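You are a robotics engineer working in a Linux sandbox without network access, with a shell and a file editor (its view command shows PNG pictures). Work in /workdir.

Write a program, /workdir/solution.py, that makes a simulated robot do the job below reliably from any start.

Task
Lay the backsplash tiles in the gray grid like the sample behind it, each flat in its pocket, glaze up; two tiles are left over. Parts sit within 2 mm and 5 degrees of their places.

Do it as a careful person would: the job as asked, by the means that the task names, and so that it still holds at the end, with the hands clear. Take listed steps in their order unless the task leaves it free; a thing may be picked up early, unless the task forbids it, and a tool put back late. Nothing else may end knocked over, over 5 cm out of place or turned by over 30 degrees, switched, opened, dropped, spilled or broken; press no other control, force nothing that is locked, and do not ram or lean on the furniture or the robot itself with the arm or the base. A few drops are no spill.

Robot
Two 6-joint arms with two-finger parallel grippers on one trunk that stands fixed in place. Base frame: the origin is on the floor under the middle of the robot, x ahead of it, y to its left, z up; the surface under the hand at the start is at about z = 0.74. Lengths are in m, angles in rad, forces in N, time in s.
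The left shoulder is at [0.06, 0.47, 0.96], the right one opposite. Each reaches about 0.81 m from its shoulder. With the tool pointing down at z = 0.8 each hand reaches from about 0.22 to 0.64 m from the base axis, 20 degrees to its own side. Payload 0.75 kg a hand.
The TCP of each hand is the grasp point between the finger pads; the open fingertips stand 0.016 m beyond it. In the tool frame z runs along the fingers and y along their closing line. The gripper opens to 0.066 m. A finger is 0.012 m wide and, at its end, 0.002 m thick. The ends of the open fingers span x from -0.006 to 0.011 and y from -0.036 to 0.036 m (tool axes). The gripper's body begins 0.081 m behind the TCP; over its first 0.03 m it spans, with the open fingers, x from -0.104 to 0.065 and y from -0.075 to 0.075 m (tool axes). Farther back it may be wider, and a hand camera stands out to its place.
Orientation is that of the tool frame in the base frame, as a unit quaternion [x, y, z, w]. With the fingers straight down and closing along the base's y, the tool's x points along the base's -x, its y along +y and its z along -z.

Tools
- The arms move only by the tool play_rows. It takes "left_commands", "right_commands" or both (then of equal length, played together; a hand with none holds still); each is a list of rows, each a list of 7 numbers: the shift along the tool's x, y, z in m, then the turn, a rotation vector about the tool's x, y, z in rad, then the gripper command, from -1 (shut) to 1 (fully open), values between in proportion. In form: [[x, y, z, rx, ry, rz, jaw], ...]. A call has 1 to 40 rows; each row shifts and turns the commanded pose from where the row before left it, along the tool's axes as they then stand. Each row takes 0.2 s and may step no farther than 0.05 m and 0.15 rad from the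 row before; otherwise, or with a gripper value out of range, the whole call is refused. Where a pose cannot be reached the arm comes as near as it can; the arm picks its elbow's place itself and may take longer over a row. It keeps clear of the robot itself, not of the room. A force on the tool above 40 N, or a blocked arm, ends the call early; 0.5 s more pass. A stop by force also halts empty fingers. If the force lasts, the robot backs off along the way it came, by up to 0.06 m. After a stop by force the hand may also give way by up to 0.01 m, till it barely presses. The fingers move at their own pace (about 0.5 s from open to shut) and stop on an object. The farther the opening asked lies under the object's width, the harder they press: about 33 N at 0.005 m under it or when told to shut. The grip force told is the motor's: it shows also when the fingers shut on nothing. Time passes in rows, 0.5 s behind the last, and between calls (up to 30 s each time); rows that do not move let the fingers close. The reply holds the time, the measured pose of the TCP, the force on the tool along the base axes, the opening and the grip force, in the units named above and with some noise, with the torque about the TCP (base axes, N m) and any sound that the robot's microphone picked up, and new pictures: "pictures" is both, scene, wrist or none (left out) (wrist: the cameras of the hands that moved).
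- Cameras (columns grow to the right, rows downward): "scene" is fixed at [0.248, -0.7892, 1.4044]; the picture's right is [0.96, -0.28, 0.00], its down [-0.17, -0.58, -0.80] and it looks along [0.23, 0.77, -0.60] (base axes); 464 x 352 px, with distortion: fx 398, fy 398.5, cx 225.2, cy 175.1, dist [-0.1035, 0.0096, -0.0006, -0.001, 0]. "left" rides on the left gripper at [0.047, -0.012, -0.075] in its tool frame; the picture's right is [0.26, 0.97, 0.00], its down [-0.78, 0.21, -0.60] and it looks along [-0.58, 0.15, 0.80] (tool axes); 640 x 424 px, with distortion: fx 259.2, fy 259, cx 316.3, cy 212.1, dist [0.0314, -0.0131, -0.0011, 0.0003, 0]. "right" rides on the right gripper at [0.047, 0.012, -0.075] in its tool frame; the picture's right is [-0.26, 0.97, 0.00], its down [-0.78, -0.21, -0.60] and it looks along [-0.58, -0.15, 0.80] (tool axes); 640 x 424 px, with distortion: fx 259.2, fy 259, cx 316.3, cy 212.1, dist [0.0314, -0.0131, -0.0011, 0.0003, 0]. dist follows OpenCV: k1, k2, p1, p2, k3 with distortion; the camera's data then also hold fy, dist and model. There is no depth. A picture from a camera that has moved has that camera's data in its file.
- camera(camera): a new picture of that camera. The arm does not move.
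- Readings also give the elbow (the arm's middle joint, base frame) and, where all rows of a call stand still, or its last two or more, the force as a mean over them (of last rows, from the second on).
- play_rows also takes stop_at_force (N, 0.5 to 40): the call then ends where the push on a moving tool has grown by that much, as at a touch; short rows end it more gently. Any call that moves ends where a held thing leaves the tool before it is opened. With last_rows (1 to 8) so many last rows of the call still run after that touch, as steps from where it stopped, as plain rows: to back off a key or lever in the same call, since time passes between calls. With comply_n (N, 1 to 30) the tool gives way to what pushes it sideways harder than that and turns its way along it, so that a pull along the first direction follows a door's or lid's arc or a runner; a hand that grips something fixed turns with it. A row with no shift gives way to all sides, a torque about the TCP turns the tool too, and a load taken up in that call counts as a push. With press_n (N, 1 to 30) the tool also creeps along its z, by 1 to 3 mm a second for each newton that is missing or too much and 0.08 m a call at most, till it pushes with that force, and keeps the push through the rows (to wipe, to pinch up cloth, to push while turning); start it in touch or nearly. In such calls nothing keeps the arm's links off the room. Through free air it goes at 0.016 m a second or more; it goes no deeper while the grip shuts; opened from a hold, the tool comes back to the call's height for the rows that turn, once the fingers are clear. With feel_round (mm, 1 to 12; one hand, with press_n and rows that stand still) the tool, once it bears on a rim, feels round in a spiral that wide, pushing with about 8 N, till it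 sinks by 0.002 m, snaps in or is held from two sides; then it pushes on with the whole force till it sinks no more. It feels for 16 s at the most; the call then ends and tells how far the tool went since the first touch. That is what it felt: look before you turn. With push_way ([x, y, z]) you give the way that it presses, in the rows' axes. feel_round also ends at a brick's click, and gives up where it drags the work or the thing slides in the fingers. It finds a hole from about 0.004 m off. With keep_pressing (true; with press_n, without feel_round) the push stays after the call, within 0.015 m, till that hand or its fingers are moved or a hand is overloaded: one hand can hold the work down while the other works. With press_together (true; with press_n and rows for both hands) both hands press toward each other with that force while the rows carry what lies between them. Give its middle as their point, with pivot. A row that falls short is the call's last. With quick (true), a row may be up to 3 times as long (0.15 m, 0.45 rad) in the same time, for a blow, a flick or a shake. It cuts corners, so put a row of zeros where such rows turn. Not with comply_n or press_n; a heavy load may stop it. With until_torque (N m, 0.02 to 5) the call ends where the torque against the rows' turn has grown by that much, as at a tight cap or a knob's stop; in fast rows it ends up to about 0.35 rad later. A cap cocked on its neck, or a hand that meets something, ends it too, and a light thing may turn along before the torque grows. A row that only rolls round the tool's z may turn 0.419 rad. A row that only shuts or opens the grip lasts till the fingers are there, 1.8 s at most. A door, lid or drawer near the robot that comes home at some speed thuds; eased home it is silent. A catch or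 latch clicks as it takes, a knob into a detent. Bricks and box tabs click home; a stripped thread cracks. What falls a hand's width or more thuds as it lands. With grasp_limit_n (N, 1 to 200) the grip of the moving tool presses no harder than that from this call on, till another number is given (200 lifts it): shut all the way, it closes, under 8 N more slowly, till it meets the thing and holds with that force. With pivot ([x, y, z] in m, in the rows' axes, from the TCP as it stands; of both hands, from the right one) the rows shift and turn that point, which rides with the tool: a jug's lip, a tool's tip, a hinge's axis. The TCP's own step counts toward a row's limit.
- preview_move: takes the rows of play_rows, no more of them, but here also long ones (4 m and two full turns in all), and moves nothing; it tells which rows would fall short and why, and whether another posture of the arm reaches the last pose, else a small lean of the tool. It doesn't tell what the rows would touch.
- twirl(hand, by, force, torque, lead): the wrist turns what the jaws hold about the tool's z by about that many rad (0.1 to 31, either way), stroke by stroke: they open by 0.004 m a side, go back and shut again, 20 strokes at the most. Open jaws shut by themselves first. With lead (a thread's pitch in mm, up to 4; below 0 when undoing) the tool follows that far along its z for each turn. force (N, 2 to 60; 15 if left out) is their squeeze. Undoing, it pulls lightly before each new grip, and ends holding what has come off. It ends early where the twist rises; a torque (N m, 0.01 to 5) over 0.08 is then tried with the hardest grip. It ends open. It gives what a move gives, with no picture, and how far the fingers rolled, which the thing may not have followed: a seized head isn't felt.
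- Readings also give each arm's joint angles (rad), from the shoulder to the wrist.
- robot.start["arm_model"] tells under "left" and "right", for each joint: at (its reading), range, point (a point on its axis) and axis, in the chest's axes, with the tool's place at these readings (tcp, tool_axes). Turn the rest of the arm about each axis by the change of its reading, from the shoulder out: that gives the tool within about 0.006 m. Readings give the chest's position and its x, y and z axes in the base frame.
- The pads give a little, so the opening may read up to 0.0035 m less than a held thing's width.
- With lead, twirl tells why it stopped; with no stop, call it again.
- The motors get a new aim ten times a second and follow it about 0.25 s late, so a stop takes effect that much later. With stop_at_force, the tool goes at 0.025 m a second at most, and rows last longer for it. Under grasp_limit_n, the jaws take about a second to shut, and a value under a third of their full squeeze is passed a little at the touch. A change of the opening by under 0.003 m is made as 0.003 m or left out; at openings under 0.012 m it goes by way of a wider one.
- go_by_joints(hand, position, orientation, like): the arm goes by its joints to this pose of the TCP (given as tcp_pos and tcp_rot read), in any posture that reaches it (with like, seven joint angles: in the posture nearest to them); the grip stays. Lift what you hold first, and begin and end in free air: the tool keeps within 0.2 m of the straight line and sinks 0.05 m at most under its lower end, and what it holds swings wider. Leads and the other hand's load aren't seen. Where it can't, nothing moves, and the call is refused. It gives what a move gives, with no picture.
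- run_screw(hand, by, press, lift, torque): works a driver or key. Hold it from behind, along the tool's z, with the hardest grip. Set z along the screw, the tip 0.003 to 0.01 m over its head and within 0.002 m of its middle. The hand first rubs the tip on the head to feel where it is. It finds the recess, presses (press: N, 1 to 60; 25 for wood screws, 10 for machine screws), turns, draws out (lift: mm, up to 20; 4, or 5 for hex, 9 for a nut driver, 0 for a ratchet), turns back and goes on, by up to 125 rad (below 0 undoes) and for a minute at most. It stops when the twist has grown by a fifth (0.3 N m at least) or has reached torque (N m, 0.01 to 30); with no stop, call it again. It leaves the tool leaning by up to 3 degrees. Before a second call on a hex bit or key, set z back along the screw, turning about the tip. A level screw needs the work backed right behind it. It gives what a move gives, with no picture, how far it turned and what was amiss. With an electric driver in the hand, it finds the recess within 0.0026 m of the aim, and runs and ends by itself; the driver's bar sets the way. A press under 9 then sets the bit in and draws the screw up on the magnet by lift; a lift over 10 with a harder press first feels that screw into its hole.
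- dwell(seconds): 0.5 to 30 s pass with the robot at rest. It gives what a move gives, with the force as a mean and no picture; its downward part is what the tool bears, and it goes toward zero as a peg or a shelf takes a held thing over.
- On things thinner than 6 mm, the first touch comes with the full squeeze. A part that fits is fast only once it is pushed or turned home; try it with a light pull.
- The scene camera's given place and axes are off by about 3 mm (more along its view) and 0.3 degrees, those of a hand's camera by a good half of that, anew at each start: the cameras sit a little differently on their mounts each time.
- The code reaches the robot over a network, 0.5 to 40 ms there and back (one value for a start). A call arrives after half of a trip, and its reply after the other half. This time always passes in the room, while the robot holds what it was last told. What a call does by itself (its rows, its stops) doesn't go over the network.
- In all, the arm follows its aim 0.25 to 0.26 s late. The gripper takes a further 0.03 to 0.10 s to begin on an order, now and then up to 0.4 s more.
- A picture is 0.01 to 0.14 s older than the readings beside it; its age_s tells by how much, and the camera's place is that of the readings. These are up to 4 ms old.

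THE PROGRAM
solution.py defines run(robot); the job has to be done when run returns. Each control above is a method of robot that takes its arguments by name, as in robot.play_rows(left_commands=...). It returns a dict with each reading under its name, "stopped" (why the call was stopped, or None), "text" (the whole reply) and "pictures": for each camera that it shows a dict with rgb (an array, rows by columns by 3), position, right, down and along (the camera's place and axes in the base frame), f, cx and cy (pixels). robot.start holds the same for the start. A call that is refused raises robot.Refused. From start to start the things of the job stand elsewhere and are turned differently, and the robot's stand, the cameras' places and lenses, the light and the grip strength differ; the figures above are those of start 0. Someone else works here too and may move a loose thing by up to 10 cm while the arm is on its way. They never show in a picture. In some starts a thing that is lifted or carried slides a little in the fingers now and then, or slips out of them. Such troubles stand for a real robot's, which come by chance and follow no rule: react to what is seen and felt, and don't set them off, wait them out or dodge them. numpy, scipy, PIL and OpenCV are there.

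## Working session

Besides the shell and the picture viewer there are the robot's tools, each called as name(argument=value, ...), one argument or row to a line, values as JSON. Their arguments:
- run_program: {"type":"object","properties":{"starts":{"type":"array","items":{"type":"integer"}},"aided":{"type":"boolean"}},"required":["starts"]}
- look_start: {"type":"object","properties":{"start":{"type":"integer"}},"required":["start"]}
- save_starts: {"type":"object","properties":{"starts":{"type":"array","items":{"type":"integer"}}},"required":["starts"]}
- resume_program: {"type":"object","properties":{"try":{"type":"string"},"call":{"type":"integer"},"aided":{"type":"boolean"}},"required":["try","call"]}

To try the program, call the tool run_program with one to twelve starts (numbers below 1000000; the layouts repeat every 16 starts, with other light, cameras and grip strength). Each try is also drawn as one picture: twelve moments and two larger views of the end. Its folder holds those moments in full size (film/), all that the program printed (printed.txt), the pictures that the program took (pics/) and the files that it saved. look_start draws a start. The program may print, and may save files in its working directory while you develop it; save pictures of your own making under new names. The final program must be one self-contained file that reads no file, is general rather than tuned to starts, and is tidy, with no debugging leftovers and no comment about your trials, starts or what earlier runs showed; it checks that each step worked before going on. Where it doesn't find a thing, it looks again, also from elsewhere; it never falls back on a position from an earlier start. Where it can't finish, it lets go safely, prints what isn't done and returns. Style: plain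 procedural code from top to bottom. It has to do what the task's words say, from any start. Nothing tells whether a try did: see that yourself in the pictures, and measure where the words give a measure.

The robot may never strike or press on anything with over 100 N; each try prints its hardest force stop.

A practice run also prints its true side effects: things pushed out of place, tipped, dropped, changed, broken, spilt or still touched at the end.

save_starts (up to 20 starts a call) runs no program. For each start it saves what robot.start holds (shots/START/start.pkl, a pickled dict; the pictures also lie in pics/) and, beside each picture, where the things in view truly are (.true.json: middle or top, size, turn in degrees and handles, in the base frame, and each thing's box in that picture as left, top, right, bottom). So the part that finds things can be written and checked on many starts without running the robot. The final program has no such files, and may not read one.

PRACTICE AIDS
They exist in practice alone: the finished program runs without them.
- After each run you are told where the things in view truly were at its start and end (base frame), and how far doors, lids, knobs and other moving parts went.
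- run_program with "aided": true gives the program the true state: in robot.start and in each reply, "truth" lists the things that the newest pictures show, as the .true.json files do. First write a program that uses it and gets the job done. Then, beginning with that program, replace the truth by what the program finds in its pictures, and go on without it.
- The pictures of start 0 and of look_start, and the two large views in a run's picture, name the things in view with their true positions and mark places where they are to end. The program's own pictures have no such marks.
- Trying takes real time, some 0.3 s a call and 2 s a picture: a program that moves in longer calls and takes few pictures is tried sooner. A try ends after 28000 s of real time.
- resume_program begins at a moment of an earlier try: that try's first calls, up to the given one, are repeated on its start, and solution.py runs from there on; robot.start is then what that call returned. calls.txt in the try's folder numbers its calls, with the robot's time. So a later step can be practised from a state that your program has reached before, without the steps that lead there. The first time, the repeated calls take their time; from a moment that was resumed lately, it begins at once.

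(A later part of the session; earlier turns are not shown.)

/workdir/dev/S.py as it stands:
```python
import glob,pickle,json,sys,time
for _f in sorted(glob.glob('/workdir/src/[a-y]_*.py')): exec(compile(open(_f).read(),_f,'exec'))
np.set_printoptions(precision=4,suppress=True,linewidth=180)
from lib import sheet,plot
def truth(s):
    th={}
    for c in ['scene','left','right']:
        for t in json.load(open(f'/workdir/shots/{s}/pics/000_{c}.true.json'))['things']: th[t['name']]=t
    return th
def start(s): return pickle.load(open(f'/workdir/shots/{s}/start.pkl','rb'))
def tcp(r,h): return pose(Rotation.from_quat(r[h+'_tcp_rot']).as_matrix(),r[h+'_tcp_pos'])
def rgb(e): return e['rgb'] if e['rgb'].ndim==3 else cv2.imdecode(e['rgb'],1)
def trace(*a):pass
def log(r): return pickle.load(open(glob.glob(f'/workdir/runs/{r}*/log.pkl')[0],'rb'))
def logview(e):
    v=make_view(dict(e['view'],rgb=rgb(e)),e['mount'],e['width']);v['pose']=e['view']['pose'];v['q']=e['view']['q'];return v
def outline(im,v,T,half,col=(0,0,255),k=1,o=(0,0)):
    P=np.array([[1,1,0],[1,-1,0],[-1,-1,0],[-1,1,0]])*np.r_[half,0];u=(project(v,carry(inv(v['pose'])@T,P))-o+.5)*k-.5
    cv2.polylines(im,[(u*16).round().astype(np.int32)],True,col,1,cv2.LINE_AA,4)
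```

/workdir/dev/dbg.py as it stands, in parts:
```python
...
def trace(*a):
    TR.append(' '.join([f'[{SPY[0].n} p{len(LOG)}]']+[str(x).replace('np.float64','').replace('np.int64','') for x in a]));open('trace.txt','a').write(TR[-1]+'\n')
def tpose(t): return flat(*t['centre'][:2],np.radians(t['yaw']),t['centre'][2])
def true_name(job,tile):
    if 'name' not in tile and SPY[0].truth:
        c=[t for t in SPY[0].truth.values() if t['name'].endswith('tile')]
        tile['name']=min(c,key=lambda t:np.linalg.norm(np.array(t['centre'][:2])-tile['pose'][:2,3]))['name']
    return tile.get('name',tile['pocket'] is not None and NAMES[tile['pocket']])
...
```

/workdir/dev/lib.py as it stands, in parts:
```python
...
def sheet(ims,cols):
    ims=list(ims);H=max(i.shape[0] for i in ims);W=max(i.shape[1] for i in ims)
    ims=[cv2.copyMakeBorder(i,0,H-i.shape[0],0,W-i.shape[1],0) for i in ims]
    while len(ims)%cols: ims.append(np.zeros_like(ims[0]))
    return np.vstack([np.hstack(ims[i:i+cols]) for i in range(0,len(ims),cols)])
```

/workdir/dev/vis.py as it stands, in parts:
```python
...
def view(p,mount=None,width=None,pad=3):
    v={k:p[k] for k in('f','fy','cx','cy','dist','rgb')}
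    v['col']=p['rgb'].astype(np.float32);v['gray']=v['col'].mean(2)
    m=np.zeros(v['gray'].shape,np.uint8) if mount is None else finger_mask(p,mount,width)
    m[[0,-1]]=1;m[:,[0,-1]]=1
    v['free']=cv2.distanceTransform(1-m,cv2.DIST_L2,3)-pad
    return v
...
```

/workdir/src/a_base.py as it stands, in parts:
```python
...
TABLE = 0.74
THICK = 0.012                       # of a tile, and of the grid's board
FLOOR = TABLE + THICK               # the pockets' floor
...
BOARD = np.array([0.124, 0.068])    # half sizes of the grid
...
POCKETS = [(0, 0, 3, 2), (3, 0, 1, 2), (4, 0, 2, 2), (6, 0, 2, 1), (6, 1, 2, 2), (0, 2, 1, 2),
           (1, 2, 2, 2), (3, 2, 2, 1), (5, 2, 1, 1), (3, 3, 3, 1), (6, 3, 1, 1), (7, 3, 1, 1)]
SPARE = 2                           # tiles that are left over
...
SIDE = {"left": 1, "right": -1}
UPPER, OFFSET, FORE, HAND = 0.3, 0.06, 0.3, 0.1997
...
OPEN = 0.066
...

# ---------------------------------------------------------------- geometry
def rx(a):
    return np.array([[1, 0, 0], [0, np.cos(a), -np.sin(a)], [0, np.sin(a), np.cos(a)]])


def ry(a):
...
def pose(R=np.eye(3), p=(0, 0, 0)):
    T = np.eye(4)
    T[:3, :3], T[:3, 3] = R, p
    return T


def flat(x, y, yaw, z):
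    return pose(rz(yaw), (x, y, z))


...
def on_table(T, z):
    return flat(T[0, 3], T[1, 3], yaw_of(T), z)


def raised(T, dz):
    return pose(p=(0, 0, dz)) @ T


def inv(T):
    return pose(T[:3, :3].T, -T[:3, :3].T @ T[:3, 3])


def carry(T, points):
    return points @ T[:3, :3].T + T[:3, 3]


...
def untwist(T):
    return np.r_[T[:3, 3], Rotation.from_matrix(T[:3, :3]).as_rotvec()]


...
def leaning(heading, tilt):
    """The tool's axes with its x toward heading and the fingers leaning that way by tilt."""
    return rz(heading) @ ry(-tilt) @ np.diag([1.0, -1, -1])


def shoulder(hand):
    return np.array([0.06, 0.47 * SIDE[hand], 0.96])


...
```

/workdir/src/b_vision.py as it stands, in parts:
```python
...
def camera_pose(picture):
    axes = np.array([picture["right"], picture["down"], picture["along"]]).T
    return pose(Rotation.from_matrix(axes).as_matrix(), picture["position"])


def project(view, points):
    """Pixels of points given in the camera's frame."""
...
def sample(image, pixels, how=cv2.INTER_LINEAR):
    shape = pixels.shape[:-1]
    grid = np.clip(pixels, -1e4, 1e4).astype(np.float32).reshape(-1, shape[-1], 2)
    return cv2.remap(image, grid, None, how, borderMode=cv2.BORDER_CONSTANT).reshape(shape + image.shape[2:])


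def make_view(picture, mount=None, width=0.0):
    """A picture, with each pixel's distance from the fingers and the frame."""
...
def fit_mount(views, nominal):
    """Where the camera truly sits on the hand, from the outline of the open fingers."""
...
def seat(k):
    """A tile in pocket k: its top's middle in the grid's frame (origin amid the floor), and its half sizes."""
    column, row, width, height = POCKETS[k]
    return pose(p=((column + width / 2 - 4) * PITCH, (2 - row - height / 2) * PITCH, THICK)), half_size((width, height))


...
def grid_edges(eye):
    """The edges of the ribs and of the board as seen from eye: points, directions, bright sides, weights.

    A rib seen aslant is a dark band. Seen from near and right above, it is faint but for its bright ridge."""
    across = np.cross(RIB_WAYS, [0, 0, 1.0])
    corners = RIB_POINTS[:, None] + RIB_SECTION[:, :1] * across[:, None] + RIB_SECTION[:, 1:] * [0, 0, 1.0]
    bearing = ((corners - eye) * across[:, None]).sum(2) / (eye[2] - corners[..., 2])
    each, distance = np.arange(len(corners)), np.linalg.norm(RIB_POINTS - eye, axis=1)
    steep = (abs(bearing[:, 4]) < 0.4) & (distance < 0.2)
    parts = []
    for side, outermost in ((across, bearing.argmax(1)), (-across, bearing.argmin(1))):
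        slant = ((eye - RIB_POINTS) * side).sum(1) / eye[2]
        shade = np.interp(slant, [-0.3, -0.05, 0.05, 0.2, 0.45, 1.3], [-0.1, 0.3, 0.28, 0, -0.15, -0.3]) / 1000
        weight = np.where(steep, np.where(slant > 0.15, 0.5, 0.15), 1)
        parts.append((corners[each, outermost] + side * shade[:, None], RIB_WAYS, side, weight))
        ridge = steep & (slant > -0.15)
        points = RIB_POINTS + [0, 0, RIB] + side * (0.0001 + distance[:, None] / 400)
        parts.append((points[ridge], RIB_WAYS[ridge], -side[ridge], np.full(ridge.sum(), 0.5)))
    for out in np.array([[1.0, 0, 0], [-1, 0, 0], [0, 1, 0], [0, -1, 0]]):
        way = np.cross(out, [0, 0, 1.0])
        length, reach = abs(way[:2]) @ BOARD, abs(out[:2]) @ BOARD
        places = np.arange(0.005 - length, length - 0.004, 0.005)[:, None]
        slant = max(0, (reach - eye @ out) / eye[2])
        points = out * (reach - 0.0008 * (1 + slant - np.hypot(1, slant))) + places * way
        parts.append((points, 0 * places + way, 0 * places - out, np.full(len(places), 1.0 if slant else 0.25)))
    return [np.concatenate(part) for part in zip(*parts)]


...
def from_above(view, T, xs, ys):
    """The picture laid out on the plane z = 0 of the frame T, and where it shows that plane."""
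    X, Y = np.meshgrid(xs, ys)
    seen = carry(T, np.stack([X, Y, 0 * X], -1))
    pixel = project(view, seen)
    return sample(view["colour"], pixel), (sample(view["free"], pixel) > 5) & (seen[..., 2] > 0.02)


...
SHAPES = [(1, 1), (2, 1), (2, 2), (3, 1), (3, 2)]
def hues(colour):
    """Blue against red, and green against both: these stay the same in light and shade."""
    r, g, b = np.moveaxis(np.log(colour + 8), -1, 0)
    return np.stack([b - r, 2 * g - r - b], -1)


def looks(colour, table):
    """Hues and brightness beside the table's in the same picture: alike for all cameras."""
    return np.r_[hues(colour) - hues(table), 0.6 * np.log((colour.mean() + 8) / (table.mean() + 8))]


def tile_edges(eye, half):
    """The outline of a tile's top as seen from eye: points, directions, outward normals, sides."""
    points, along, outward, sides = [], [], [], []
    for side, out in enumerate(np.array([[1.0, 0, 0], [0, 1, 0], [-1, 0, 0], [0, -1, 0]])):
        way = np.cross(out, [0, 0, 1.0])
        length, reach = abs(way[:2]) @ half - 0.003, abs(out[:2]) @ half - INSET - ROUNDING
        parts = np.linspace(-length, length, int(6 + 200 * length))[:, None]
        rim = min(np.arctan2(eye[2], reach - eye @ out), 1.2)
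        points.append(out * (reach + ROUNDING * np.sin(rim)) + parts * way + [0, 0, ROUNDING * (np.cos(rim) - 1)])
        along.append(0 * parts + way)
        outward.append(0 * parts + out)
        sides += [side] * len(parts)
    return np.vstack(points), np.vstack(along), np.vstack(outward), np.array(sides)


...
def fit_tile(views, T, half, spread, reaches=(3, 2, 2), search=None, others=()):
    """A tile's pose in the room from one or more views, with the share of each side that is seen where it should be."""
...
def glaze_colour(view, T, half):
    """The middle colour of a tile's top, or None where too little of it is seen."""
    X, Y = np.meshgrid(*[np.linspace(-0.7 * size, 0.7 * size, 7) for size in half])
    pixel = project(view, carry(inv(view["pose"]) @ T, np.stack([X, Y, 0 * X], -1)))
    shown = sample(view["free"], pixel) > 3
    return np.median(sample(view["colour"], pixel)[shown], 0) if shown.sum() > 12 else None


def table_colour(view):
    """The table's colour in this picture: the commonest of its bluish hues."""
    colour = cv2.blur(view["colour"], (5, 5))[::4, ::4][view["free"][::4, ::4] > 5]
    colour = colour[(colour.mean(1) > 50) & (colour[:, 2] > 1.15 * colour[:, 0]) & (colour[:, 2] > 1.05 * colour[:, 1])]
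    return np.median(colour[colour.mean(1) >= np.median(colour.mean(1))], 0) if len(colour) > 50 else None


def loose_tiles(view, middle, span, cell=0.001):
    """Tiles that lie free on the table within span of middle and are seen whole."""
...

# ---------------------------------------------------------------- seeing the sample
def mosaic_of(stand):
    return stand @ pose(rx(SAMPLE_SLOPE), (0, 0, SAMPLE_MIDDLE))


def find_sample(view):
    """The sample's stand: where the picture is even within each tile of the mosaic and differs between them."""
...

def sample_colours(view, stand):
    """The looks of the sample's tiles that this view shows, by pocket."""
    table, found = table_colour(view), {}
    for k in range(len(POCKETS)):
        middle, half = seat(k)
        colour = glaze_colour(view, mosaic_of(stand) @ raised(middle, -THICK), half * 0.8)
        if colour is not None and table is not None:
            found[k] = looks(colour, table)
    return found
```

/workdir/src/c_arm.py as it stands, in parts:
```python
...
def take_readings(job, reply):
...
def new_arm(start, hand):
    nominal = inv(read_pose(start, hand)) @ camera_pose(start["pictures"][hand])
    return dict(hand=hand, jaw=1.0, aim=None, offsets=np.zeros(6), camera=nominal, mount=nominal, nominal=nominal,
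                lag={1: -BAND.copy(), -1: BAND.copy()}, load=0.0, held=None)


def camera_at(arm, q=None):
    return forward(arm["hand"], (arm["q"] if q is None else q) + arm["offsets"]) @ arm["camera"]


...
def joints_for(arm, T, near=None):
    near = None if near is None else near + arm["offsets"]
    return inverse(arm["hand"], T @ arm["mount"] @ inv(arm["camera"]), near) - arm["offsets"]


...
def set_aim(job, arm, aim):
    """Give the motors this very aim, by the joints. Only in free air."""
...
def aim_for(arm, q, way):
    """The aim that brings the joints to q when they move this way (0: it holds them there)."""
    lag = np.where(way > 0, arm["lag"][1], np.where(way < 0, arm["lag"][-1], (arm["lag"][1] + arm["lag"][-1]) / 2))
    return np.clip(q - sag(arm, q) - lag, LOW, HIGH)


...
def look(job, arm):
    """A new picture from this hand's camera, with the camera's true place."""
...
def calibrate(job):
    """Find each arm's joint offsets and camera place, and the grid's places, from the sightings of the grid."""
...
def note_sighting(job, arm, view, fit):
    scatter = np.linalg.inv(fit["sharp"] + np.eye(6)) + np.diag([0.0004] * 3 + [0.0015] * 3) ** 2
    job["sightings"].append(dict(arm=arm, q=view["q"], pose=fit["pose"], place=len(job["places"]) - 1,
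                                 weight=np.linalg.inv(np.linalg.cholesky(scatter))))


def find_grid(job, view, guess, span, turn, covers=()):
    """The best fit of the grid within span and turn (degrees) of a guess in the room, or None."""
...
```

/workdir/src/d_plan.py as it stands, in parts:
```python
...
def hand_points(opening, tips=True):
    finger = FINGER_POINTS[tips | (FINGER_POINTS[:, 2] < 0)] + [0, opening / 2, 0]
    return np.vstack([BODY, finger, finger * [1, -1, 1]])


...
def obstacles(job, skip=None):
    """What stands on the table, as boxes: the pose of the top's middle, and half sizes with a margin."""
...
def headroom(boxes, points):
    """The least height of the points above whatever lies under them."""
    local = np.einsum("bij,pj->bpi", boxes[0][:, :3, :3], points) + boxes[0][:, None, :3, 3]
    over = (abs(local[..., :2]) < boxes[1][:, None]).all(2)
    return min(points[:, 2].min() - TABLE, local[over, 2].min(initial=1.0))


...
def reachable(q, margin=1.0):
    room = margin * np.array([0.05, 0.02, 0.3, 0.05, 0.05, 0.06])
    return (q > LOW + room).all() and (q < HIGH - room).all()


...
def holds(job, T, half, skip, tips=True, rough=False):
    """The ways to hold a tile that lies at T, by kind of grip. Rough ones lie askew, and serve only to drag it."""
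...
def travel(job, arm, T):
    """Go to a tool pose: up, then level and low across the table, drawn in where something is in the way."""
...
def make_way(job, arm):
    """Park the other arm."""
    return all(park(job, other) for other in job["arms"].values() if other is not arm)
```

```bash
cd /workdir/dev; cat > t10.py <<'EOF'
from S import *
def side_colour(view,T,half):
    eye=inv(T)@view['pose'][:,3];out=[]
    for n in np.array([[1.,0,0],[0,1,0],[-1,0,0],[0,-1,0]]):
        way=np.cross(n,[0,0,1.]);L=abs(way[:2])@half;r=abs(n[:2])@half
        d=eye[:3]-n*r;f=d@n/np.linalg.norm(d)
        if f<.3:continue
        P=n*r+np.linspace(-.6,.6,7)[:,None,None]*L*way+np.array([-.0035,-.004,-.0045])[None,:,None]*[0,0,1]
        px=project(view,carry(inv(view['pose'])@T,P));ok=sample(view['free'],px)>3
        if ok.sum()>10:out.append((round(f*259*.006/np.linalg.norm(d),1),np.median(sample(view['colour'],px)[ok],0)))
    return out
ims=[]
for s in range(16):
    st=start(s);th=truth(s)
    job=dict(robot=None,arms={h:new_arm(st,h) for h in SIDE},sightings=[],places=[],views=[],grid=flat(.48,0,0,FLOOR),glazes={},tiles=[],wanted=[])
    take_readings(job,st)
    for h in ('right','left'):
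        arm=job['arms'][h];v=make_view(st['pictures'][h],arm['mount'],OPEN);v['pose']=camera_pose(st['pictures'][h])
        g=th['laying grid'];G=flat(*g['centre'][:2],np.radians(g['yaw']),FLOOR)
        fit=find_grid(job,v,G,.08,16)
        if not fit:print(s,h,'no grid');continue
        v['pose']=G@inv(fit['pose']);tb=table_colour(v)
        stand=find_sample(v)
        if stand is not None:
            print(s,h,'table',tb.round(),'sample',*[glaze_colour(v,mosaic_of(stand)@raised(seat(k)[0],-THICK),seat(k)[1]*.8) for k in (0,11,4,5)])
        for t in loose_tiles(v,v['pose'][:3,3]+.1*v['pose'][:3,2],.35):
            c=min([x for x in th.values() if x['name'].endswith('tile')],key=lambda x:np.linalg.norm(np.array(x['centre'][:2])-t['pose'][:2,3]))
            if 'cream' in c['name'] or 'white' in c['name']:
                print('    ',h,c['name'],glaze_colour(v,t['pose'],t['half']).round(),[(w,col.round().tolist(),(hues(col)-hues(tb)).round(2).tolist()) for w,col in side_colour(v,t['pose'],t['half'])])
EOF
python t10.py 2>&1 | sed 's/np.float64//g' | cut -c1-200
```

```text
0 right table [129. 153. 179.] sample [240.1406 227.3125 201.4062] [254.2383 243.7461 221.7695] [254.3936 254.666  254.6875] None
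     right large cream tile [254. 255. 245.] [((1.4), [169.0, 159.0, 135.0], [-0.5299999713897705, 0.09000000357627869])]
     left small cream tile [255. 254. 237.] [((1.9), [153.0, 144.0, 119.0], [-0.5699999928474426, 0.09000000357627869])]
     left small cream tile [254. 254. 255.] [((2.0), [135.0, 134.0, 130.0], [-0.3700000047683716, -0.009999999776482582])]
     left square white tile [206. 159. 134.] [((2.0), [69.0, 41.0, 26.0], [-1.1699999570846558, -0.10000000149011612])]
     left square white tile [255. 255. 255.] [((1.9), [154.0, 152.0, 146.0], [-0.3799999952316284, -0.009999999776482582])]
1 right table [123. 157. 195.] sample [212.5342 212.2188 193.4375] [231.7363 232.9688 217.9688] [241.3984 250.9375 254.624 ] [220.7246 230.5156 236.5312]
     right short white tile [254. 255. 255.] []
     right large cream tile [254. 254. 254.] [((1.6), [158.0, 157.0, 146.0], [-0.5199999809265137, 0.03999999910593033])]
     left small white tile [245. 246. 250.] [((1.7), [138.0, 139.0, 139.0], [-0.3799999952316284, -0.0])]
     left small cream tile [246. 247. 241.] [((1.9), [104.0, 101.0, 87.0], [-0.550000011920929, 0.07999999821186066])]
     left square white tile [247. 248. 251.] [((1.5), [154.0, 155.0, 154.0], [-0.3799999952316284, -0.0])]
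2 right table [114. 139. 170.] sample [222.5742 215.0938 198.5938] [223.4219 216.0625 200.    ] [236.1035 236.3418 238.5625] [228.0312 228.3574 230.4062]
     right large cream tile [253. 247. 232.] []
     right short white tile [255. 255. 255.] [((2.6), [103.0, 106.0, 110.0], [-0.3199999928474426, 0.0])]
     left small cream tile [253. 254. 247.] [((1.6), [160.0, 154.0, 137.0], [-0.47999998927116394, 0.05999999865889549]), ((1.2), [165.0, 162.0, 149.0], [-0.4300000071525574, 0.05000000074505806])]
     left small white tile [251. 253. 252.] [((2.0), [128.0, 128.0, 128.0], [-0.33000001311302185, -0.009999999776482582])]
     left square white tile [253. 254. 252.] [((1.9), [175.0, 176.0, 173.0], [-0.3400000035762787, 0.0])]
     right large cream tile [227. 223. 205.] []
     left small cream tile [230. 230. 213.] [((1.8), [108.0, 105.0, 91.0], [-0.5, 0.05000000074505806])]
     left square white tile [235. 238. 237.] [((1.9), [118.0, 121.0, 116.0], [-0.3700000047683716, 0.009999999776482582])]
4 right table [ 95. 118. 141.] sample [183.5    180.5625 162.125 ] [193.8291 191.6719 176.3145] [200.375  204.4141 206.    ] None
     right large cream tile [214. 212. 199.] [((1.4), [82.0, 81.0, 70.0], [-0.5099999904632568, 0.09000000357627869])]
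     left small cream tile [236. 231. 213.] [((1.7), [116.0, 107.0, 88.0], [-0.6000000238418579, 0.07999999821186066]), ((0.9), [130.0, 125.0, 109.0], [-0.5199999809265137, 0.07000000029802322])]
5 right table [128. 158. 186.] sample [249.8633 242.1943 216.043 ] [253.2188 245.8965 220.0938] [254.7812 254.9062 254.877 ] [253.25   254.1787 249.3125]
     right large cream tile [255. 255. 253.] []
     left small cream tile [244. 240. 224.] [((2.1), [124.0, 119.0, 100.0], [-0.5899999737739563, 0.07999999821186066])]
     left small white tile [248. 247. 246.] [((2.1), [123.0, 126.0, 125.0], [-0.3799999952316284, -0.009999999776482582])]
     left square white tile [249. 247. 247.] [((1.8), [144.0, 144.0, 140.0], [-0.4099999964237213, -0.009999999776482582])]
6 right table [130. 155. 180.] sample [243.707  235.3447 209.3516] [252.0664 244.1064 218.8828] [255.     254.9756 253.5586] [240.4238 239.7734 232.7188]
     right large cream tile [255. 255. 243.] []
     right short white tile [255. 255. 255.] [((1.4), [169.0, 167.0, 161.0], [-0.3499999940395355, 0.0]), ((1.6), [150.0, 147.0, 137.0], [-0.38999998569488525, 0.029999999329447746])]
     left small cream tile [255. 255. 252.] [((1.4), [172.0, 162.0, 141.0], [-0.5, 0.05999999865889549]), ((1.8), [169.0, 161.0, 142.0], [-0.47999998927116394, 0.07000000029802322])]
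     left small white tile [255. 255. 255.] [((2.4), [163.0, 162.0, 159.0], [-0.3400000035762787, 0.0])]
     left square white tile [255. 255. 255.] [((2.2), [187.0, 185.0, 180.0], [-0.3499999940395355, 0.0])]
7 right table [115. 146. 182.] sample [210.1562 209.1562 197.0625] [210.4492 209.7031 198.9355] [220.8154 227.     234.0107] [210.4062 217.3555 224.7109]
     right large cream tile [242. 244. 237.] [((1.5), [94.0, 94.0, 89.0], [-0.49000000953674316, 0.03999999910593033])]
     right short white tile [240. 242. 246.] [((1.6), [142.0, 148.0, 156.0], [-0.3499999940395355, -0.019999999552965164]), ((1.3), [140.0, 145.0, 151.0], [-0.3700000047683716, -0.019999999552965164])
7 left no grid
8 right table [102. 137. 174.] sample [229.625  238.4648 230.2812] [222.9873 231.3438 223.5938] [236.     251.625  254.8438] [236.1572 251.75   254.875 ]
     right large cream tile [235. 244. 237.] [((1.6), [99.0, 104.0, 95.0], [-0.550000011920929, 0.07000000029802322])]
     left small cream tile [235. 239. 232.] [((2.4), [84.0, 85.0, 73.0], [-0.6100000143051147, 0.10999999940395355])]
     left small white tile [237. 243. 249.] [((2.6), [110.0, 120.0, 124.0], [-0.3700000047683716, 0.0])]
     left square white tile [238. 244. 249.] [((2.2), [105.0, 114.0, 115.0], [-0.4000000059604645, 0.029999999329447746])]
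9 right table [ 75.  91. 111.] sample [154.5625 148.7344 136.1816] [161.374  156.4375 144.8945] [168.6953 167.8867 168.2812] [159.9746 159.7266 159.7188]
     left small cream tile [255. 255. 254.] [((1.4), [139.0, 134.0, 123.0], [-0.5099999904632568, 0.03999999910593033]), ((1.2), [173.0, 171.0, 160.0], [-0.4699999988079071, 0.03999999910593033])]
     left small white tile [254. 255. 255.] [((1.8), [136.0, 140.0, 140.0], [-0.3700000047683716, 0.009999999776482582])]
     left square white tile [255. 255. 255.] [((1.6), [171.0, 174.0, 174.0], [-0.3799999952316284, 0.009999999776482582])]
10 right table [101. 130. 169.] sample [210.4297 213.7451 208.6143] [212.125  215.918  209.9492] [221.0547 232.5098 244.1436] [25.4141 29.1016 34.1016]
     right large cream tile [230. 236. 233.] []
     right short white tile [232. 241. 252.] [((1.9), [98.0, 105.0, 113.0], [-0.3499999940395355, -0.0])]
     left small cream tile [193. 193. 188.] [((1.7), [89.0, 86.0, 79.0], [-0.5600000023841858, 0.05000000074505806])]
     left small white tile [192. 196. 198.] [((2.1), [108.0, 111.0, 113.0], [-0.4099999964237213, 0.019999999552965164])]
11 right table [103. 135. 167.] sample [203.5312 204.5    181.2188] [223.752  225.542  209.0918] [233.75   243.6133 245.9932] [213.5    223.1406 225.4297]
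     right large cream tile [245. 248. 234.] [((1.1), [128.0, 131.0, 119.0], [-0.5199999809265137, 0.05000000074505806])]
     left small cream tile [252. 249. 230.] [((1.9), [125.0, 119.0, 98.0], [-0.6399999856948853, 0.10000000149011612])]
     left small white tile [255. 255. 255.] [((1.9), [143.0, 146.0, 142.0], [-0.4099999964237213, 0.009999999776482582])]
     left square white tile [255. 255. 255.] [((1.5), [146.0, 148.0, 145.0], [-0.4099999964237213, -0.0])]
12 right table [131. 161. 192.] sample [250.0732 250.5742 229.7812] [251.5938 251.2178 229.7852] [254.625  254.5059 254.5664] [247.9648 254.5625 254.5   ]
     right large cream tile [255. 255. 254.] [((1.5), [171.0, 166.0, 149.0], [-0.49000000953674316, 0.03999999910593033])]
     right short white tile [254. 255. 255.] [((2.1), [131.0, 133.0, 134.0], [-0.3400000035762787, -0.019999999552965164])]
     left small cream tile [250. 246. 235.] [((2.4), [122.0, 114.0, 96.0], [-0.5899999737739563, 0.10000000149011612])]
     left small white tile [249. 250. 255.] [((2.4), [125.0, 126.0, 126.0], [-0.36000001430511475, 0.0])]
     left square white tile [249. 250. 255.] [((2.4), [139.0, 138.0, 138.0], [-0.3700000047683716, -0.0])]
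13 right table [113. 138. 171.] sample [222.9761 217.2168 205.0957] [225.     220.7266 210.9082] [235.707  237.5957 244.75  ] None
     right large cream tile [230. 231. 224.] [((1.5), [144.0, 138.0, 127.0], [-0.5, 0.05000000074505806])]
     right short white tile [233. 234. 241.] [((2.4), [162.0, 162.0, 167.0], [-0.36000001430511475, -0.009999999776482582])]
     left small cream tile [254. 255. 254.] [((1.8), [210.0, 205.0, 189.0], [-0.47999998927116394, 0.05000000074505806])]
     left small white tile [255. 254. 255.] [((2.2), [172.0, 174.0, 175.0], [-0.36000001430511475, -0.0])]
     left square white tile [254. 254. 254.] [((2.0), [169.0, 173.0, 173.0], [-0.3499999940395355, 0.009999999776482582])]
14 right table [120. 149. 180.] sample [220.9375 220.4941 205.0312] [231.     230.0439 214.5918] [239.    244.    242.293] [229.041 235.    234.625]
     right large cream tile [246. 248. 235.] [((2.1), [140.0, 139.0, 123.0], [-0.5099999904632568, 0.07999999821186066])]
14 left no grid
15 right table [109. 136. 168.] sample [218.6836 214.2852 199.375 ] [224.1758 220.0977 205.2227] [233.0928 234.3037 234.6475] [224.8574 227.0791 227.5938]
     right square white tile [249. 248. 246.] [((1.2), [168.0, 169.0, 170.0], [-0.4000000059604645, -0.009999999776482582]), ((1.6), [150.0, 155.0, 159.0], [-0.3499999940395355, -0.0])]
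     right large cream tile [236. 232. 217.] []
     right short white tile [233. 232. 230.] [((1.7), [100.0, 103.0, 108.0], [-0.3400000035762787, -0.029999999329447746])]
     left small cream tile [254. 255. 255.] [((1.4), [127.0, 129.0, 120.0], [-0.550000011920929, 0.07999999821186066]), ((1.5), [140.0, 140.0, 133.0], [-0.5400000214576721, 0.05000000074505806])]
     left small white tile [254. 255. 255.] [((1.9), [160.0, 168.0, 177.0], [-0.4000000059604645, -0.009999999776482582])]
     left square white tile [255. 255. 255.] [((1.4), [184.0, 192.0, 200.0], [-0.41999998688697815, -0.009999999776482582])]
     left large cream tile [253. 254. 254.] [((1.4), [108.0, 109.0, 102.0], [-0.550000011920929, 0.07000000029802322])]
```

```bash
cd /workdir/dev; cat > t8.py <<'EOF'
from S import *
L=log(sys.argv[1]);ims=[]
for i in eval(sys.argv[2]):
    e=L[i];v=logview(e);eye=v['pose'][:3,3]+.1*v['pose'][:3,2]
    im=rgb(e)[...,::-1].copy()
    for t in loose_tiles(v,eye,.3): outline(im,v,t['pose'],t['half'])
    cv2.putText(im,f"{i}",(3,im.shape[0]-6),0,.6,(0,255,255));ims.append(cv2.resize(im,None,fx=.75,fy=.75,interpolation=cv2.INTER_AREA))
cv2.imwrite('m.png',sheet(ims,3))
EOF
python t8.py 012 "[2,4,8,9,10,11,13,14,15,17,19,20]"
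```

```text
(no output)
```

View /workdir/dev/m.png

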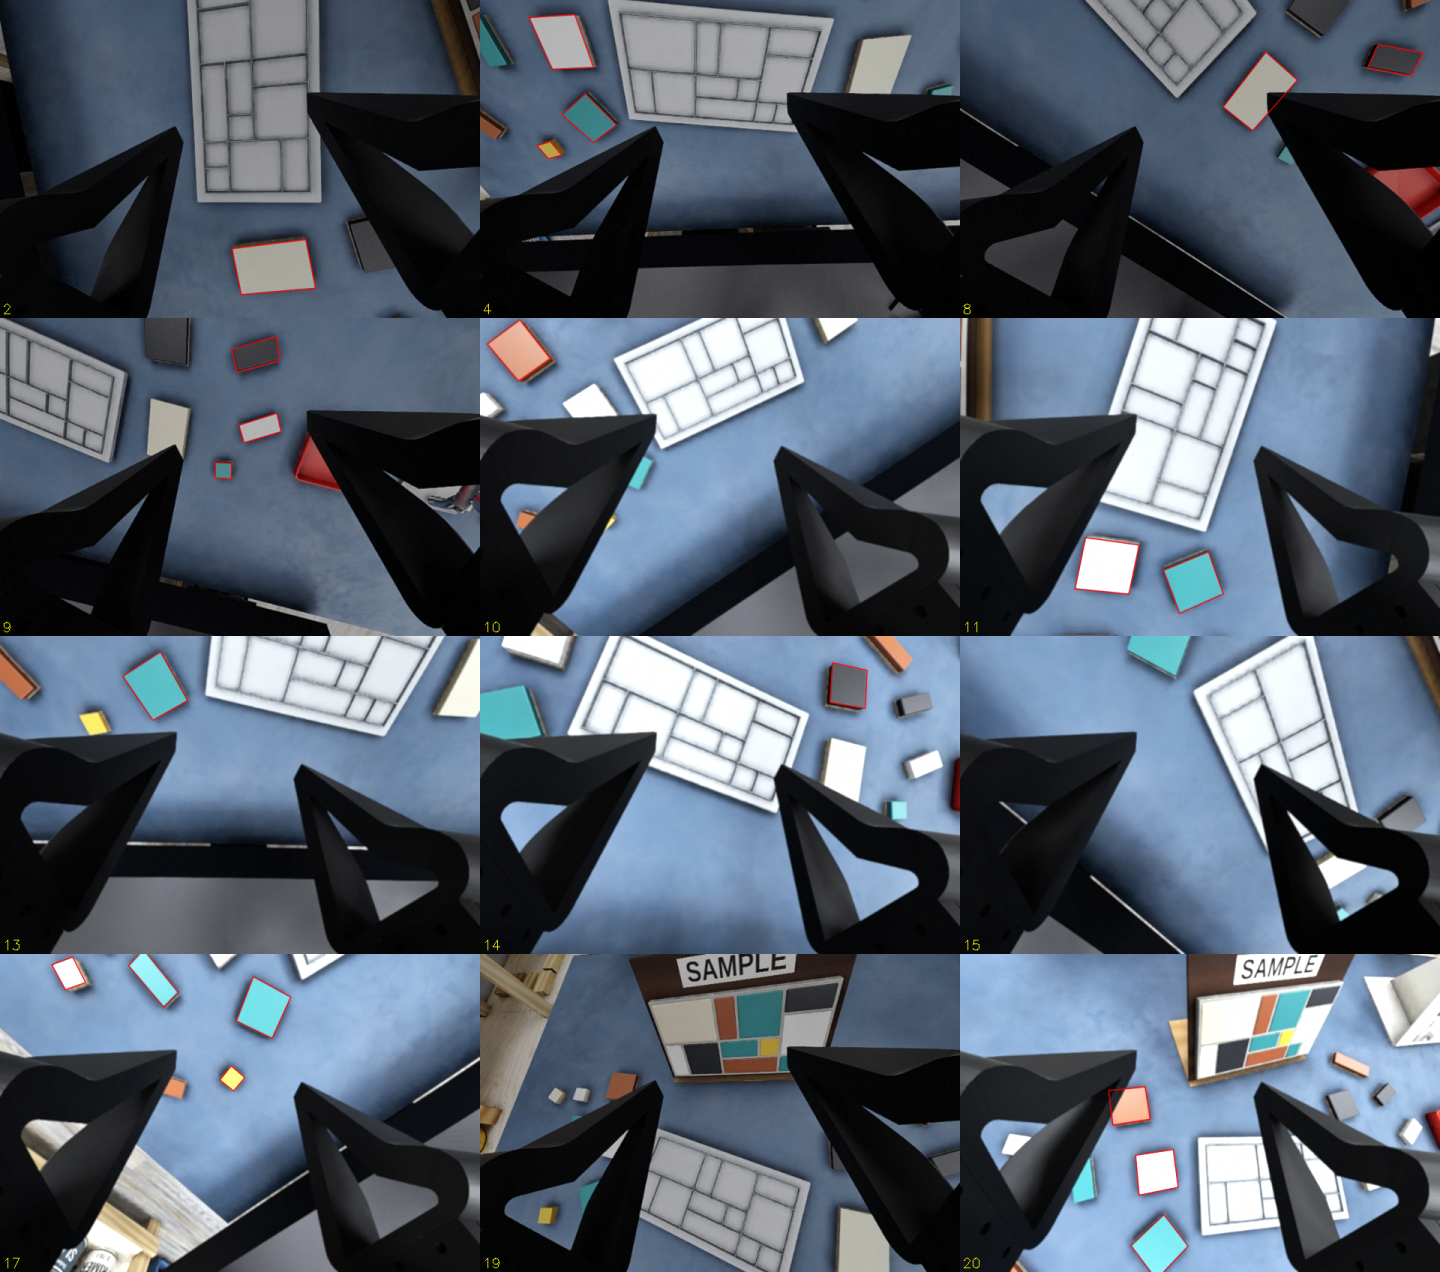

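```bash
cd /workdir && rm -rf src_old && cp -r src src_old && python - <<'EOF'
import re
p='src/b_vision.py';s=open(p).read()

old=s[s.index('def table_colour(view):'):s.index('# ---------------------------------------------------------------- seeing the sample')]
new='''def side_tint(view, T, half, table):
    """The hues of the glaze on a tile's sides, summed by their widths in pixels, and that sum of widths.

    Pale glazes differ there even where their tops are washed out."""
    eye, total = (inv(T) @ view["pose"])[:3, 3], np.zeros(3)
    for out in SIDES:
        way = np.cross(out, [0, 0, 1.0])
        middle = out * (abs(out[:2]) @ half) - [0, 0, 0.004]
        width = 0.006 * view["f"] * ((eye - middle) @ out) / ((eye - middle) ** 2).sum()
        pixel = project(view, carry(inv(view["pose"]) @ T, middle + np.linspace(-0.6, 0.6, 11)[:, None] * way * (abs(way[:2]) @ half)))
        if width > 1.4 and (sample(view["free"], pixel) > 3).all():
            total += width * np.r_[hues(np.median(sample(view["colour"], pixel), 0)) - hues(table), 1]
    return total


def table_colour(view):
    """The table's colour in this picture: the commonest of its bluish hues."""
    colour = cv2.blur(view["colour"], (5, 5))[::4, ::4][view["free"][::4, ::4] > 5]
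    colour = colour[(colour.mean(1) > 50) & (colour[:, 2] > 1.15 * colour[:, 0]) & (colour[:, 2] > 1.05 * colour[:, 1])]
    return np.median(colour[colour.mean(1) >= np.median(colour.mean(1))], 0) if len(colour) > 50 else None


def loose_tiles(view, cell=0.001):
    """Tiles that lie free on the table and are seen whole."""
    table, eye = table_colour(view), view["pose"][:3, 3]
    if table is None:
        return []
    span = min(0.38, 2 * (eye[2] - TABLE))
    xs, ys = [np.arange(max(at - span, low), at + span, cell) for at, low in zip(eye + 0.05 * view["pose"][:3, 2], (0.15, -1))]
    solid = True
    for z in (TABLE + 0.001, FLOOR):
        colour, shown = from_above(view, inv(view["pose"]) @ pose(p=(0, 0, z)), xs, ys)
        solid = solid & (np.linalg.norm(hues(cv2.blur(colour, (3, 3))) - hues(table), axis=2) > 0.22) & shown
    solid = cv2.morphologyEx(solid.astype(np.uint8), cv2.MORPH_OPEN, np.ones((7, 7)))
    found = []
    for outline in cv2.findContours(solid, cv2.RETR_EXTERNAL, cv2.CHAIN_APPROX_NONE)[0]:
        (column, row), sizes, angle = cv2.minAreaRect(outline)
        yaw = np.radians(angle + 90 * (sizes[1] > sizes[0]))
        sizes = np.sort(sizes)[::-1] * cell
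        half = min(map(half_size, SHAPES), key=lambda half: abs(2 * half - sizes).max())
        if abs(2 * half - sizes).max() > 0.011:
            continue
        T = flat(xs[0] + column * cell, ys[0] + row * cell, yaw, FLOOR)
        fit = fit_tile([view], T, half, [0.003, 0.003, 0.002, 0.005, 0.005, 0.1], (4, 3, 2, 2))
        colour = glaze_colour(view, fit["pose"], half)
        if fit["sides"].min() > 0.25 and fit["share"] > 0.6 and colour is not None:
            found.append(dict(pose=on_table(fit["pose"], FLOOR), half=half, looks=looks(colour, table),
                              tint=side_tint(view, fit["pose"], half, table), shade=colour.min() / 255,
                              weight=fit["share"] / ((T[:3, 3] - eye) ** 2).sum()))
    return found


'''
s=s.replace(old,new)
s=s.replace('''    for out in np.array([[1.0, 0, 0], [-1, 0, 0], [0, 1, 0], [0, -1, 0]]):
        way = np.cross(out, [0, 0, 1.0])
        length, reach = abs(way[:2]) @ BOARD''','''    for out in SIDES:
        way = np.cross(out, [0, 0, 1.0])
        length, reach = abs(way[:2]) @ BOARD''')
s=s.replace("for side, out in enumerate(np.array([[1.0, 0, 0], [0, 1, 0], [-1, 0, 0], [0, -1, 0]])):","for side, out in enumerate(SIDES):")
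old=s[s.index('def sample_colours(view, stand):'):]
new='''def sample_colours(view, stand):
    """The sample's tiles that this view shows, by pocket: their looks, and whether they are washed out."""
    table, found = table_colour(view), {}
    for k in range(len(POCKETS)):
        middle, half = seat(k)
        colour = glaze_colour(view, mosaic_of(stand) @ raised(middle, -THICK), half * 0.8)
        if colour is not None and table is not None:
            found[k] = looks(colour, table), colour.min() > 240
    return found
'''
s=s.replace(old,new)
open(p,'w').write(s)

p='src/a_base.py';s=open(p).read()
s=s.replace('''# ---------------------------------------------------------------- geometry
''','''# ---------------------------------------------------------------- geometry
SIDES = np.array([[1.0, 0, 0], [0, 1, 0], [-1, 0, 0], [0, -1, 0]])      # a rectangle's outward normals


''')
open(p,'w').write(s)
EOF
cat > src/e_survey.py <<'EOF'


# ---------------------------------------------------------------- getting to know the scene
# Where a hand looks from, for the left one: heading, tilt, distance.
GRID_VIEWS = [(-0.8, 0.45, 0.32), (-0.9, 0.15, 0.24), (-1.6, 0.6, 0.22), (-2.2, 0.1, 0.26), (-0.2, 0.1, 0.28),
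              (0.0, 0.7, 0.24), (0.7, 0.35, 0.24)]
# The same for the table, with the spot (x, y) that it looks at.
TABLE_VIEWS = [(0.62, 0.22, -0.6, 0.6, 0.27), (0.45, 0.2, -0.9, 0.4, 0.28), (0.54, 0.36, -0.5, 0.45, 0.28)]
MORE_VIEWS = [(0.68, 0.34, -0.4, 0.75, 0.25), (0.38, 0.36, -1.2, 0.2, 0.25), (0.35, 0.05, -1.2, 0.3, 0.25),
              (0.58, 0.08, -1.0, 0.6, 0.25), (0.5, 0.25, 0.6, 0.3, 0.22), (0.74, 0.18, -0.8, 0.85, 0.3)]


def look_at(job, arm, x, y, heading, tilt, distance, room=0.02):
    """A picture of a spot on the table, from as near to the wanted viewpoint as the arm gets. None if it can't."""
    R = leaning(heading * SIDE[arm["hand"]], tilt)
    T = pose(R, [x, y, FLOOR] - R @ (arm["mount"][:3, 3] + distance * np.array([-0.3, 0, 0.954])))
    inward = (shoulder(arm["hand"]) - T[:3, 3]) * [1, 1, 0]
    boxes = obstacles(job)
    if not arm["held"]:
        arm["jaw"] = 1.0
    for part in np.arange(0, 0.4, 0.04):
        place = pose(p=part * inward) @ T
        if (reachable(joints_for(arm, place), 2) and (place[:3, 3] - HAND * place[:3, 2])[0] > 0.2
                and headroom(boxes, carry(place, hand_points(OPEN))) > room):
            return look(job, arm) if make_way(job, arm) and travel(job, arm, place) else None
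    return None


def unlike(tile, new):
    """How much two sightings differ in colour."""
    a, b = tile["tint"], new["tint"]
    return np.linalg.norm(tile["looks"] - new["looks"]) + (np.linalg.norm(a[:2] / a[2] - b[:2] / b[2]) if a[2] * b[2] else 0.1)


def note_tiles(job, view):
    """Update the list of loose tiles from a view. Returns those that it shows."""
    found, seen = loose_tiles(view), []
    for near in (True, False):
        for new in [new for new in found if "tile" not in new]:
            alike = [tile for tile in job["tiles"] if not tile["laid"] and np.allclose(tile["half"], new["half"])
                     and not any(tile is other for other in seen) and not any(tile is other for other in in_hand(job))]
            if near:
                alike = [tile for tile in alike if np.linalg.norm(tile["pose"][:2, 3] - new["pose"][:2, 3]) < 0.015]
            else:
                alike = [tile for tile in alike if unlike(tile, new) < 0.6 and (job["wanted"] or is_gone(view, tile))]
            if alike:
                tile = new["tile"] = min(alike, key=lambda tile: unlike(tile, new) - 0.06 * tile["lost"])
                if not near or tile["lost"] or new["weight"] > 0.6 * tile["weight"]:
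                    tile.update(pose=new["pose"], weight=new["weight"], lost=False)
                tile["samples"].append(new["looks"])
                tile.update(looks=np.median(tile["samples"], 0), tint=tile["tint"] + new["tint"])
                seen.append(tile)
            elif not near and not job["wanted"]:
                seen.append(dict(new, samples=[new["looks"]], pocket=None, laid=False, lost=False, stops=0, tries=0))
                job["tiles"].append(seen[-1])
    return seen


def is_gone(view, tile):
    """Whether the view shows bare table where the tile was."""
    colour, table = glaze_colour(view, tile["pose"], tile["half"]), table_colour(view)
    return colour is not None and table is not None and np.linalg.norm(hues(colour) - hues(table)) < 0.12


def first_sight(job):
    """Find the grid, and the sample if it shows, in the pictures that the hands take where they start."""
    for hand in ("right", "left"):
        arm = job["arms"][hand]
        view = arm["lens"] = look(job, arm)
        mount = fit_mount([view], arm["nominal"])
        if mount is not None:
            arm["mount"] = arm["camera"] = mount
        view["pose"] = camera_at(arm, view["q"])
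        fit = find_grid(job, view, job["grid"], *((0.08, 16) if job["places"] else (0.25, 180)))
        if fit:
            job["places"] = job["places"] or [on_table(view["pose"] @ fit["pose"], FLOOR)]
            note_sighting(job, arm, view, fit)
            calibrate(job)
            note_sample(job, dict(view, pose=job["grid"] @ inv(fit["pose"])))
    for arm in job["arms"].values():
        set_aim(job, arm, aim_for(arm, arm["q"], np.zeros(6)))


def note_sample(job, view):
    stand = find_sample(view)
    if stand is not None:
        job["sample"] = stand
        for k, seen in sample_colours(view, stand).items():
            job["glazes"].setdefault(k, []).append(seen)
    return stand is not None


def study(job, arm):
    """Look at the grid and the table from many sides: this calibrates the arm and finds the tiles on its side."""
    side, views, count = SIDE[arm["hand"]], [], 0
    for spec in GRID_VIEWS + TABLE_VIEWS:
        spot = (job["grid"][0, 3], job["grid"][1, 3], *spec) if len(spec) == 3 else (spec[0], spec[1] * side, *spec[2:])
        view = look_at(job, arm, *spot, room=0.02 if count > 2 else 0.04)
        if view is None:
            continue
        views.append(view)
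        fit = job["places"] and find_grid(job, view, job["grid"], 0.06, 12)
        if not fit and len(spec) == 3:
            fit = find_grid(job, view, job["grid"], 0.2, 180)
        trace("study", spec, fit and (fit["count"], round(fit["share"], 2)))  #dbg
        if fit:
            place = on_table(view["pose"] @ fit["pose"], FLOOR)
            if not job["places"] or np.linalg.norm(place[:2, 3] - job["grid"][:2, 3]) > (0.015 if count > 2 else 0.04):
                job["places"].append(place)
            note_sighting(job, arm, view, fit)
            count += 1
            if count < 4:
                calibrate(job)
    mount = fit_mount(views, arm["nominal"]) if views else None
    if count < 3 or mount is None:
        return False
    arm["mount"] = mount
    misfit = calibrate(job)
    trace("calibrated", misfit, np.degrees(arm["offsets"]), untwist(inv(arm["mount"]) @ arm["camera"]) * 1000)  #dbg
    for view in views:
        view["pose"] = camera_at(arm, view["q"])
        note_tiles(job, view)
    job["views"] += views
    return np.median(misfit) < 6


def read_sample(job):
    """Place the sample and read its colours, from the views taken so far and, if need be, from more."""
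    def enough():
        readings = [job["glazes"].get(k, []) for k in range(len(POCKETS))]
        return all(readings) and sum(all(washed for _, washed in reading) for reading in readings) < 3

    for view in sorted(job["views"], key=lambda view: -view["pose"][0, 2])[:4]:
        if note_sample(job, view) and enough():
            return True
    for hand, aside, distance in (("left", 0, 0.3), ("right", 0, 0.3), ("right", -0.1, 0.2), ("left", 0.1, 0.2)):
        view = look_at(job, job["arms"][hand], job["sample"][0, 3] + 0.04, job["sample"][1, 3] + aside, -0.35, 0.9, distance)
        if view is not None and note_sample(job, view) and enough():
            return True
    return len(job["glazes"]) == len(POCKETS)


def side_hues(job, tile):
    """The hues of a tile's sides, after a nearer look at them if they have hardly been seen."""
    x, y = tile["pose"][:2, 3]
    for heading in (-0.6, 0.2, -1.4):
        if tile["tint"][2] < 3:
            view = look_at(job, job["arms"]["left" if y > 0 else "right"], x, y, heading, 0.9, 0.19)
            if view is not None:
                note_tiles(job, view)
    return tile["tint"][:2] / tile["tint"][2] if tile["tint"][2] else tile["looks"][:2]


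def match_tiles(job):
    """Give each pocket the tile of its shape that looks most like the sample's."""
    tiles = job["tiles"]
    glazes = np.array([np.median([seen for seen, washed in readings if not washed] or [seen for seen, _ in readings], 0)
                       for _, readings in sorted(job["glazes"].items())])
    cost = np.array([[np.linalg.norm(glaze - tile["looks"]) + 100 * (abs(np.sort(seat(k)[1]) - np.sort(tile["half"])).max() > 0.001)
                      for tile in tiles] for k, glaze in enumerate(glazes)]).reshape(len(POCKETS), -1)
    for k, glaze in enumerate(glazes):
        # Between near colours, such as cream and white, it tells on which side of their mean each one lies.
        rivals = np.flatnonzero(cost[k] < min(cost[k].min(initial=1), 0.3) + 0.2)
        lean = glaze[:2] - glazes[np.linalg.norm(glazes - glaze, axis=1) < 0.25, :2].mean(0)
        if len(rivals) > 1 and np.linalg.norm(lean) > 0.015:
            seen = np.array([side_hues(job, tiles[n]) for n in rivals])
            cost[k, rivals] = cost[k].min() - (seen - seen.mean(0)) @ lean / np.linalg.norm(lean)
            trace("rivals", k, lean, seen.tolist(), [true_name(job, tiles[n]) for n in rivals])  #dbg
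    for k, n in zip(*linear_sum_assignment(cost)):
        trace("match", k, glazes[k], tiles[n]["looks"], round(cost[k, n], 2), tiles[n]["pose"][:2, 3], true_name(job, tiles[n]))  #dbg
        if cost[k, n] < 0.75:
            tiles[n]["pocket"] = k
            job["wanted"].append(tiles[n])


def search_table(job, done, first):
    """Look over the table from more places, with this hand first, till done() holds."""
    for hand in sorted(SIDE, key=lambda hand: hand != first):
        for x, y, *how in MORE_VIEWS + TABLE_VIEWS:
            if done():
                return True
            view = look_at(job, job["arms"][hand], x, y * SIDE[hand], *how)
            if view is not None:
                note_tiles(job, view)
    return done()


def survey(job):
    """Find the grid, the sample and the tiles. Returns what is amiss, or None."""
    first_sight(job)
    for hand in ("right", "left"):
        if not study(job, job["arms"][hand]) and not study(job, job["arms"][hand]):
            return "the grid could not be measured"
    if not read_sample(job):
        return "the sample could not be read"
    fewer = "left" if 2 * sum(tile["pose"][1, 3] > job["grid"][1, 3] for tile in job["tiles"]) <= len(job["tiles"]) else "right"
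    search_table(job, lambda: len(job["tiles"]) >= len(POCKETS) + SPARE, fewer)
    match_tiles(job)
    job["views"] = []
    return None
EOF
cd dev; python t8.py 012 "[2,4,8,9,10,11,13,14,15,17,19,20]" 2>&1 | tail -3; sed -i 's/loose_tiles(v,eye,.3)/loose_tiles(v)/' t8.py; time python t8.py 012 "[2,4,8,9,10,11,13,14,15,17,19,20]"
```

```text
    for t in loose_tiles(v,eye,.3): outline(im,v,t['pose'],t['half'])
             ~~~~~~~~~~~^^^^^^^^^^
TypeError: loose_tiles() takes from 1 to 2 positional arguments but 3 were given
real	0m10.143s
user	0m9.650s
sys	0m0.959s
```

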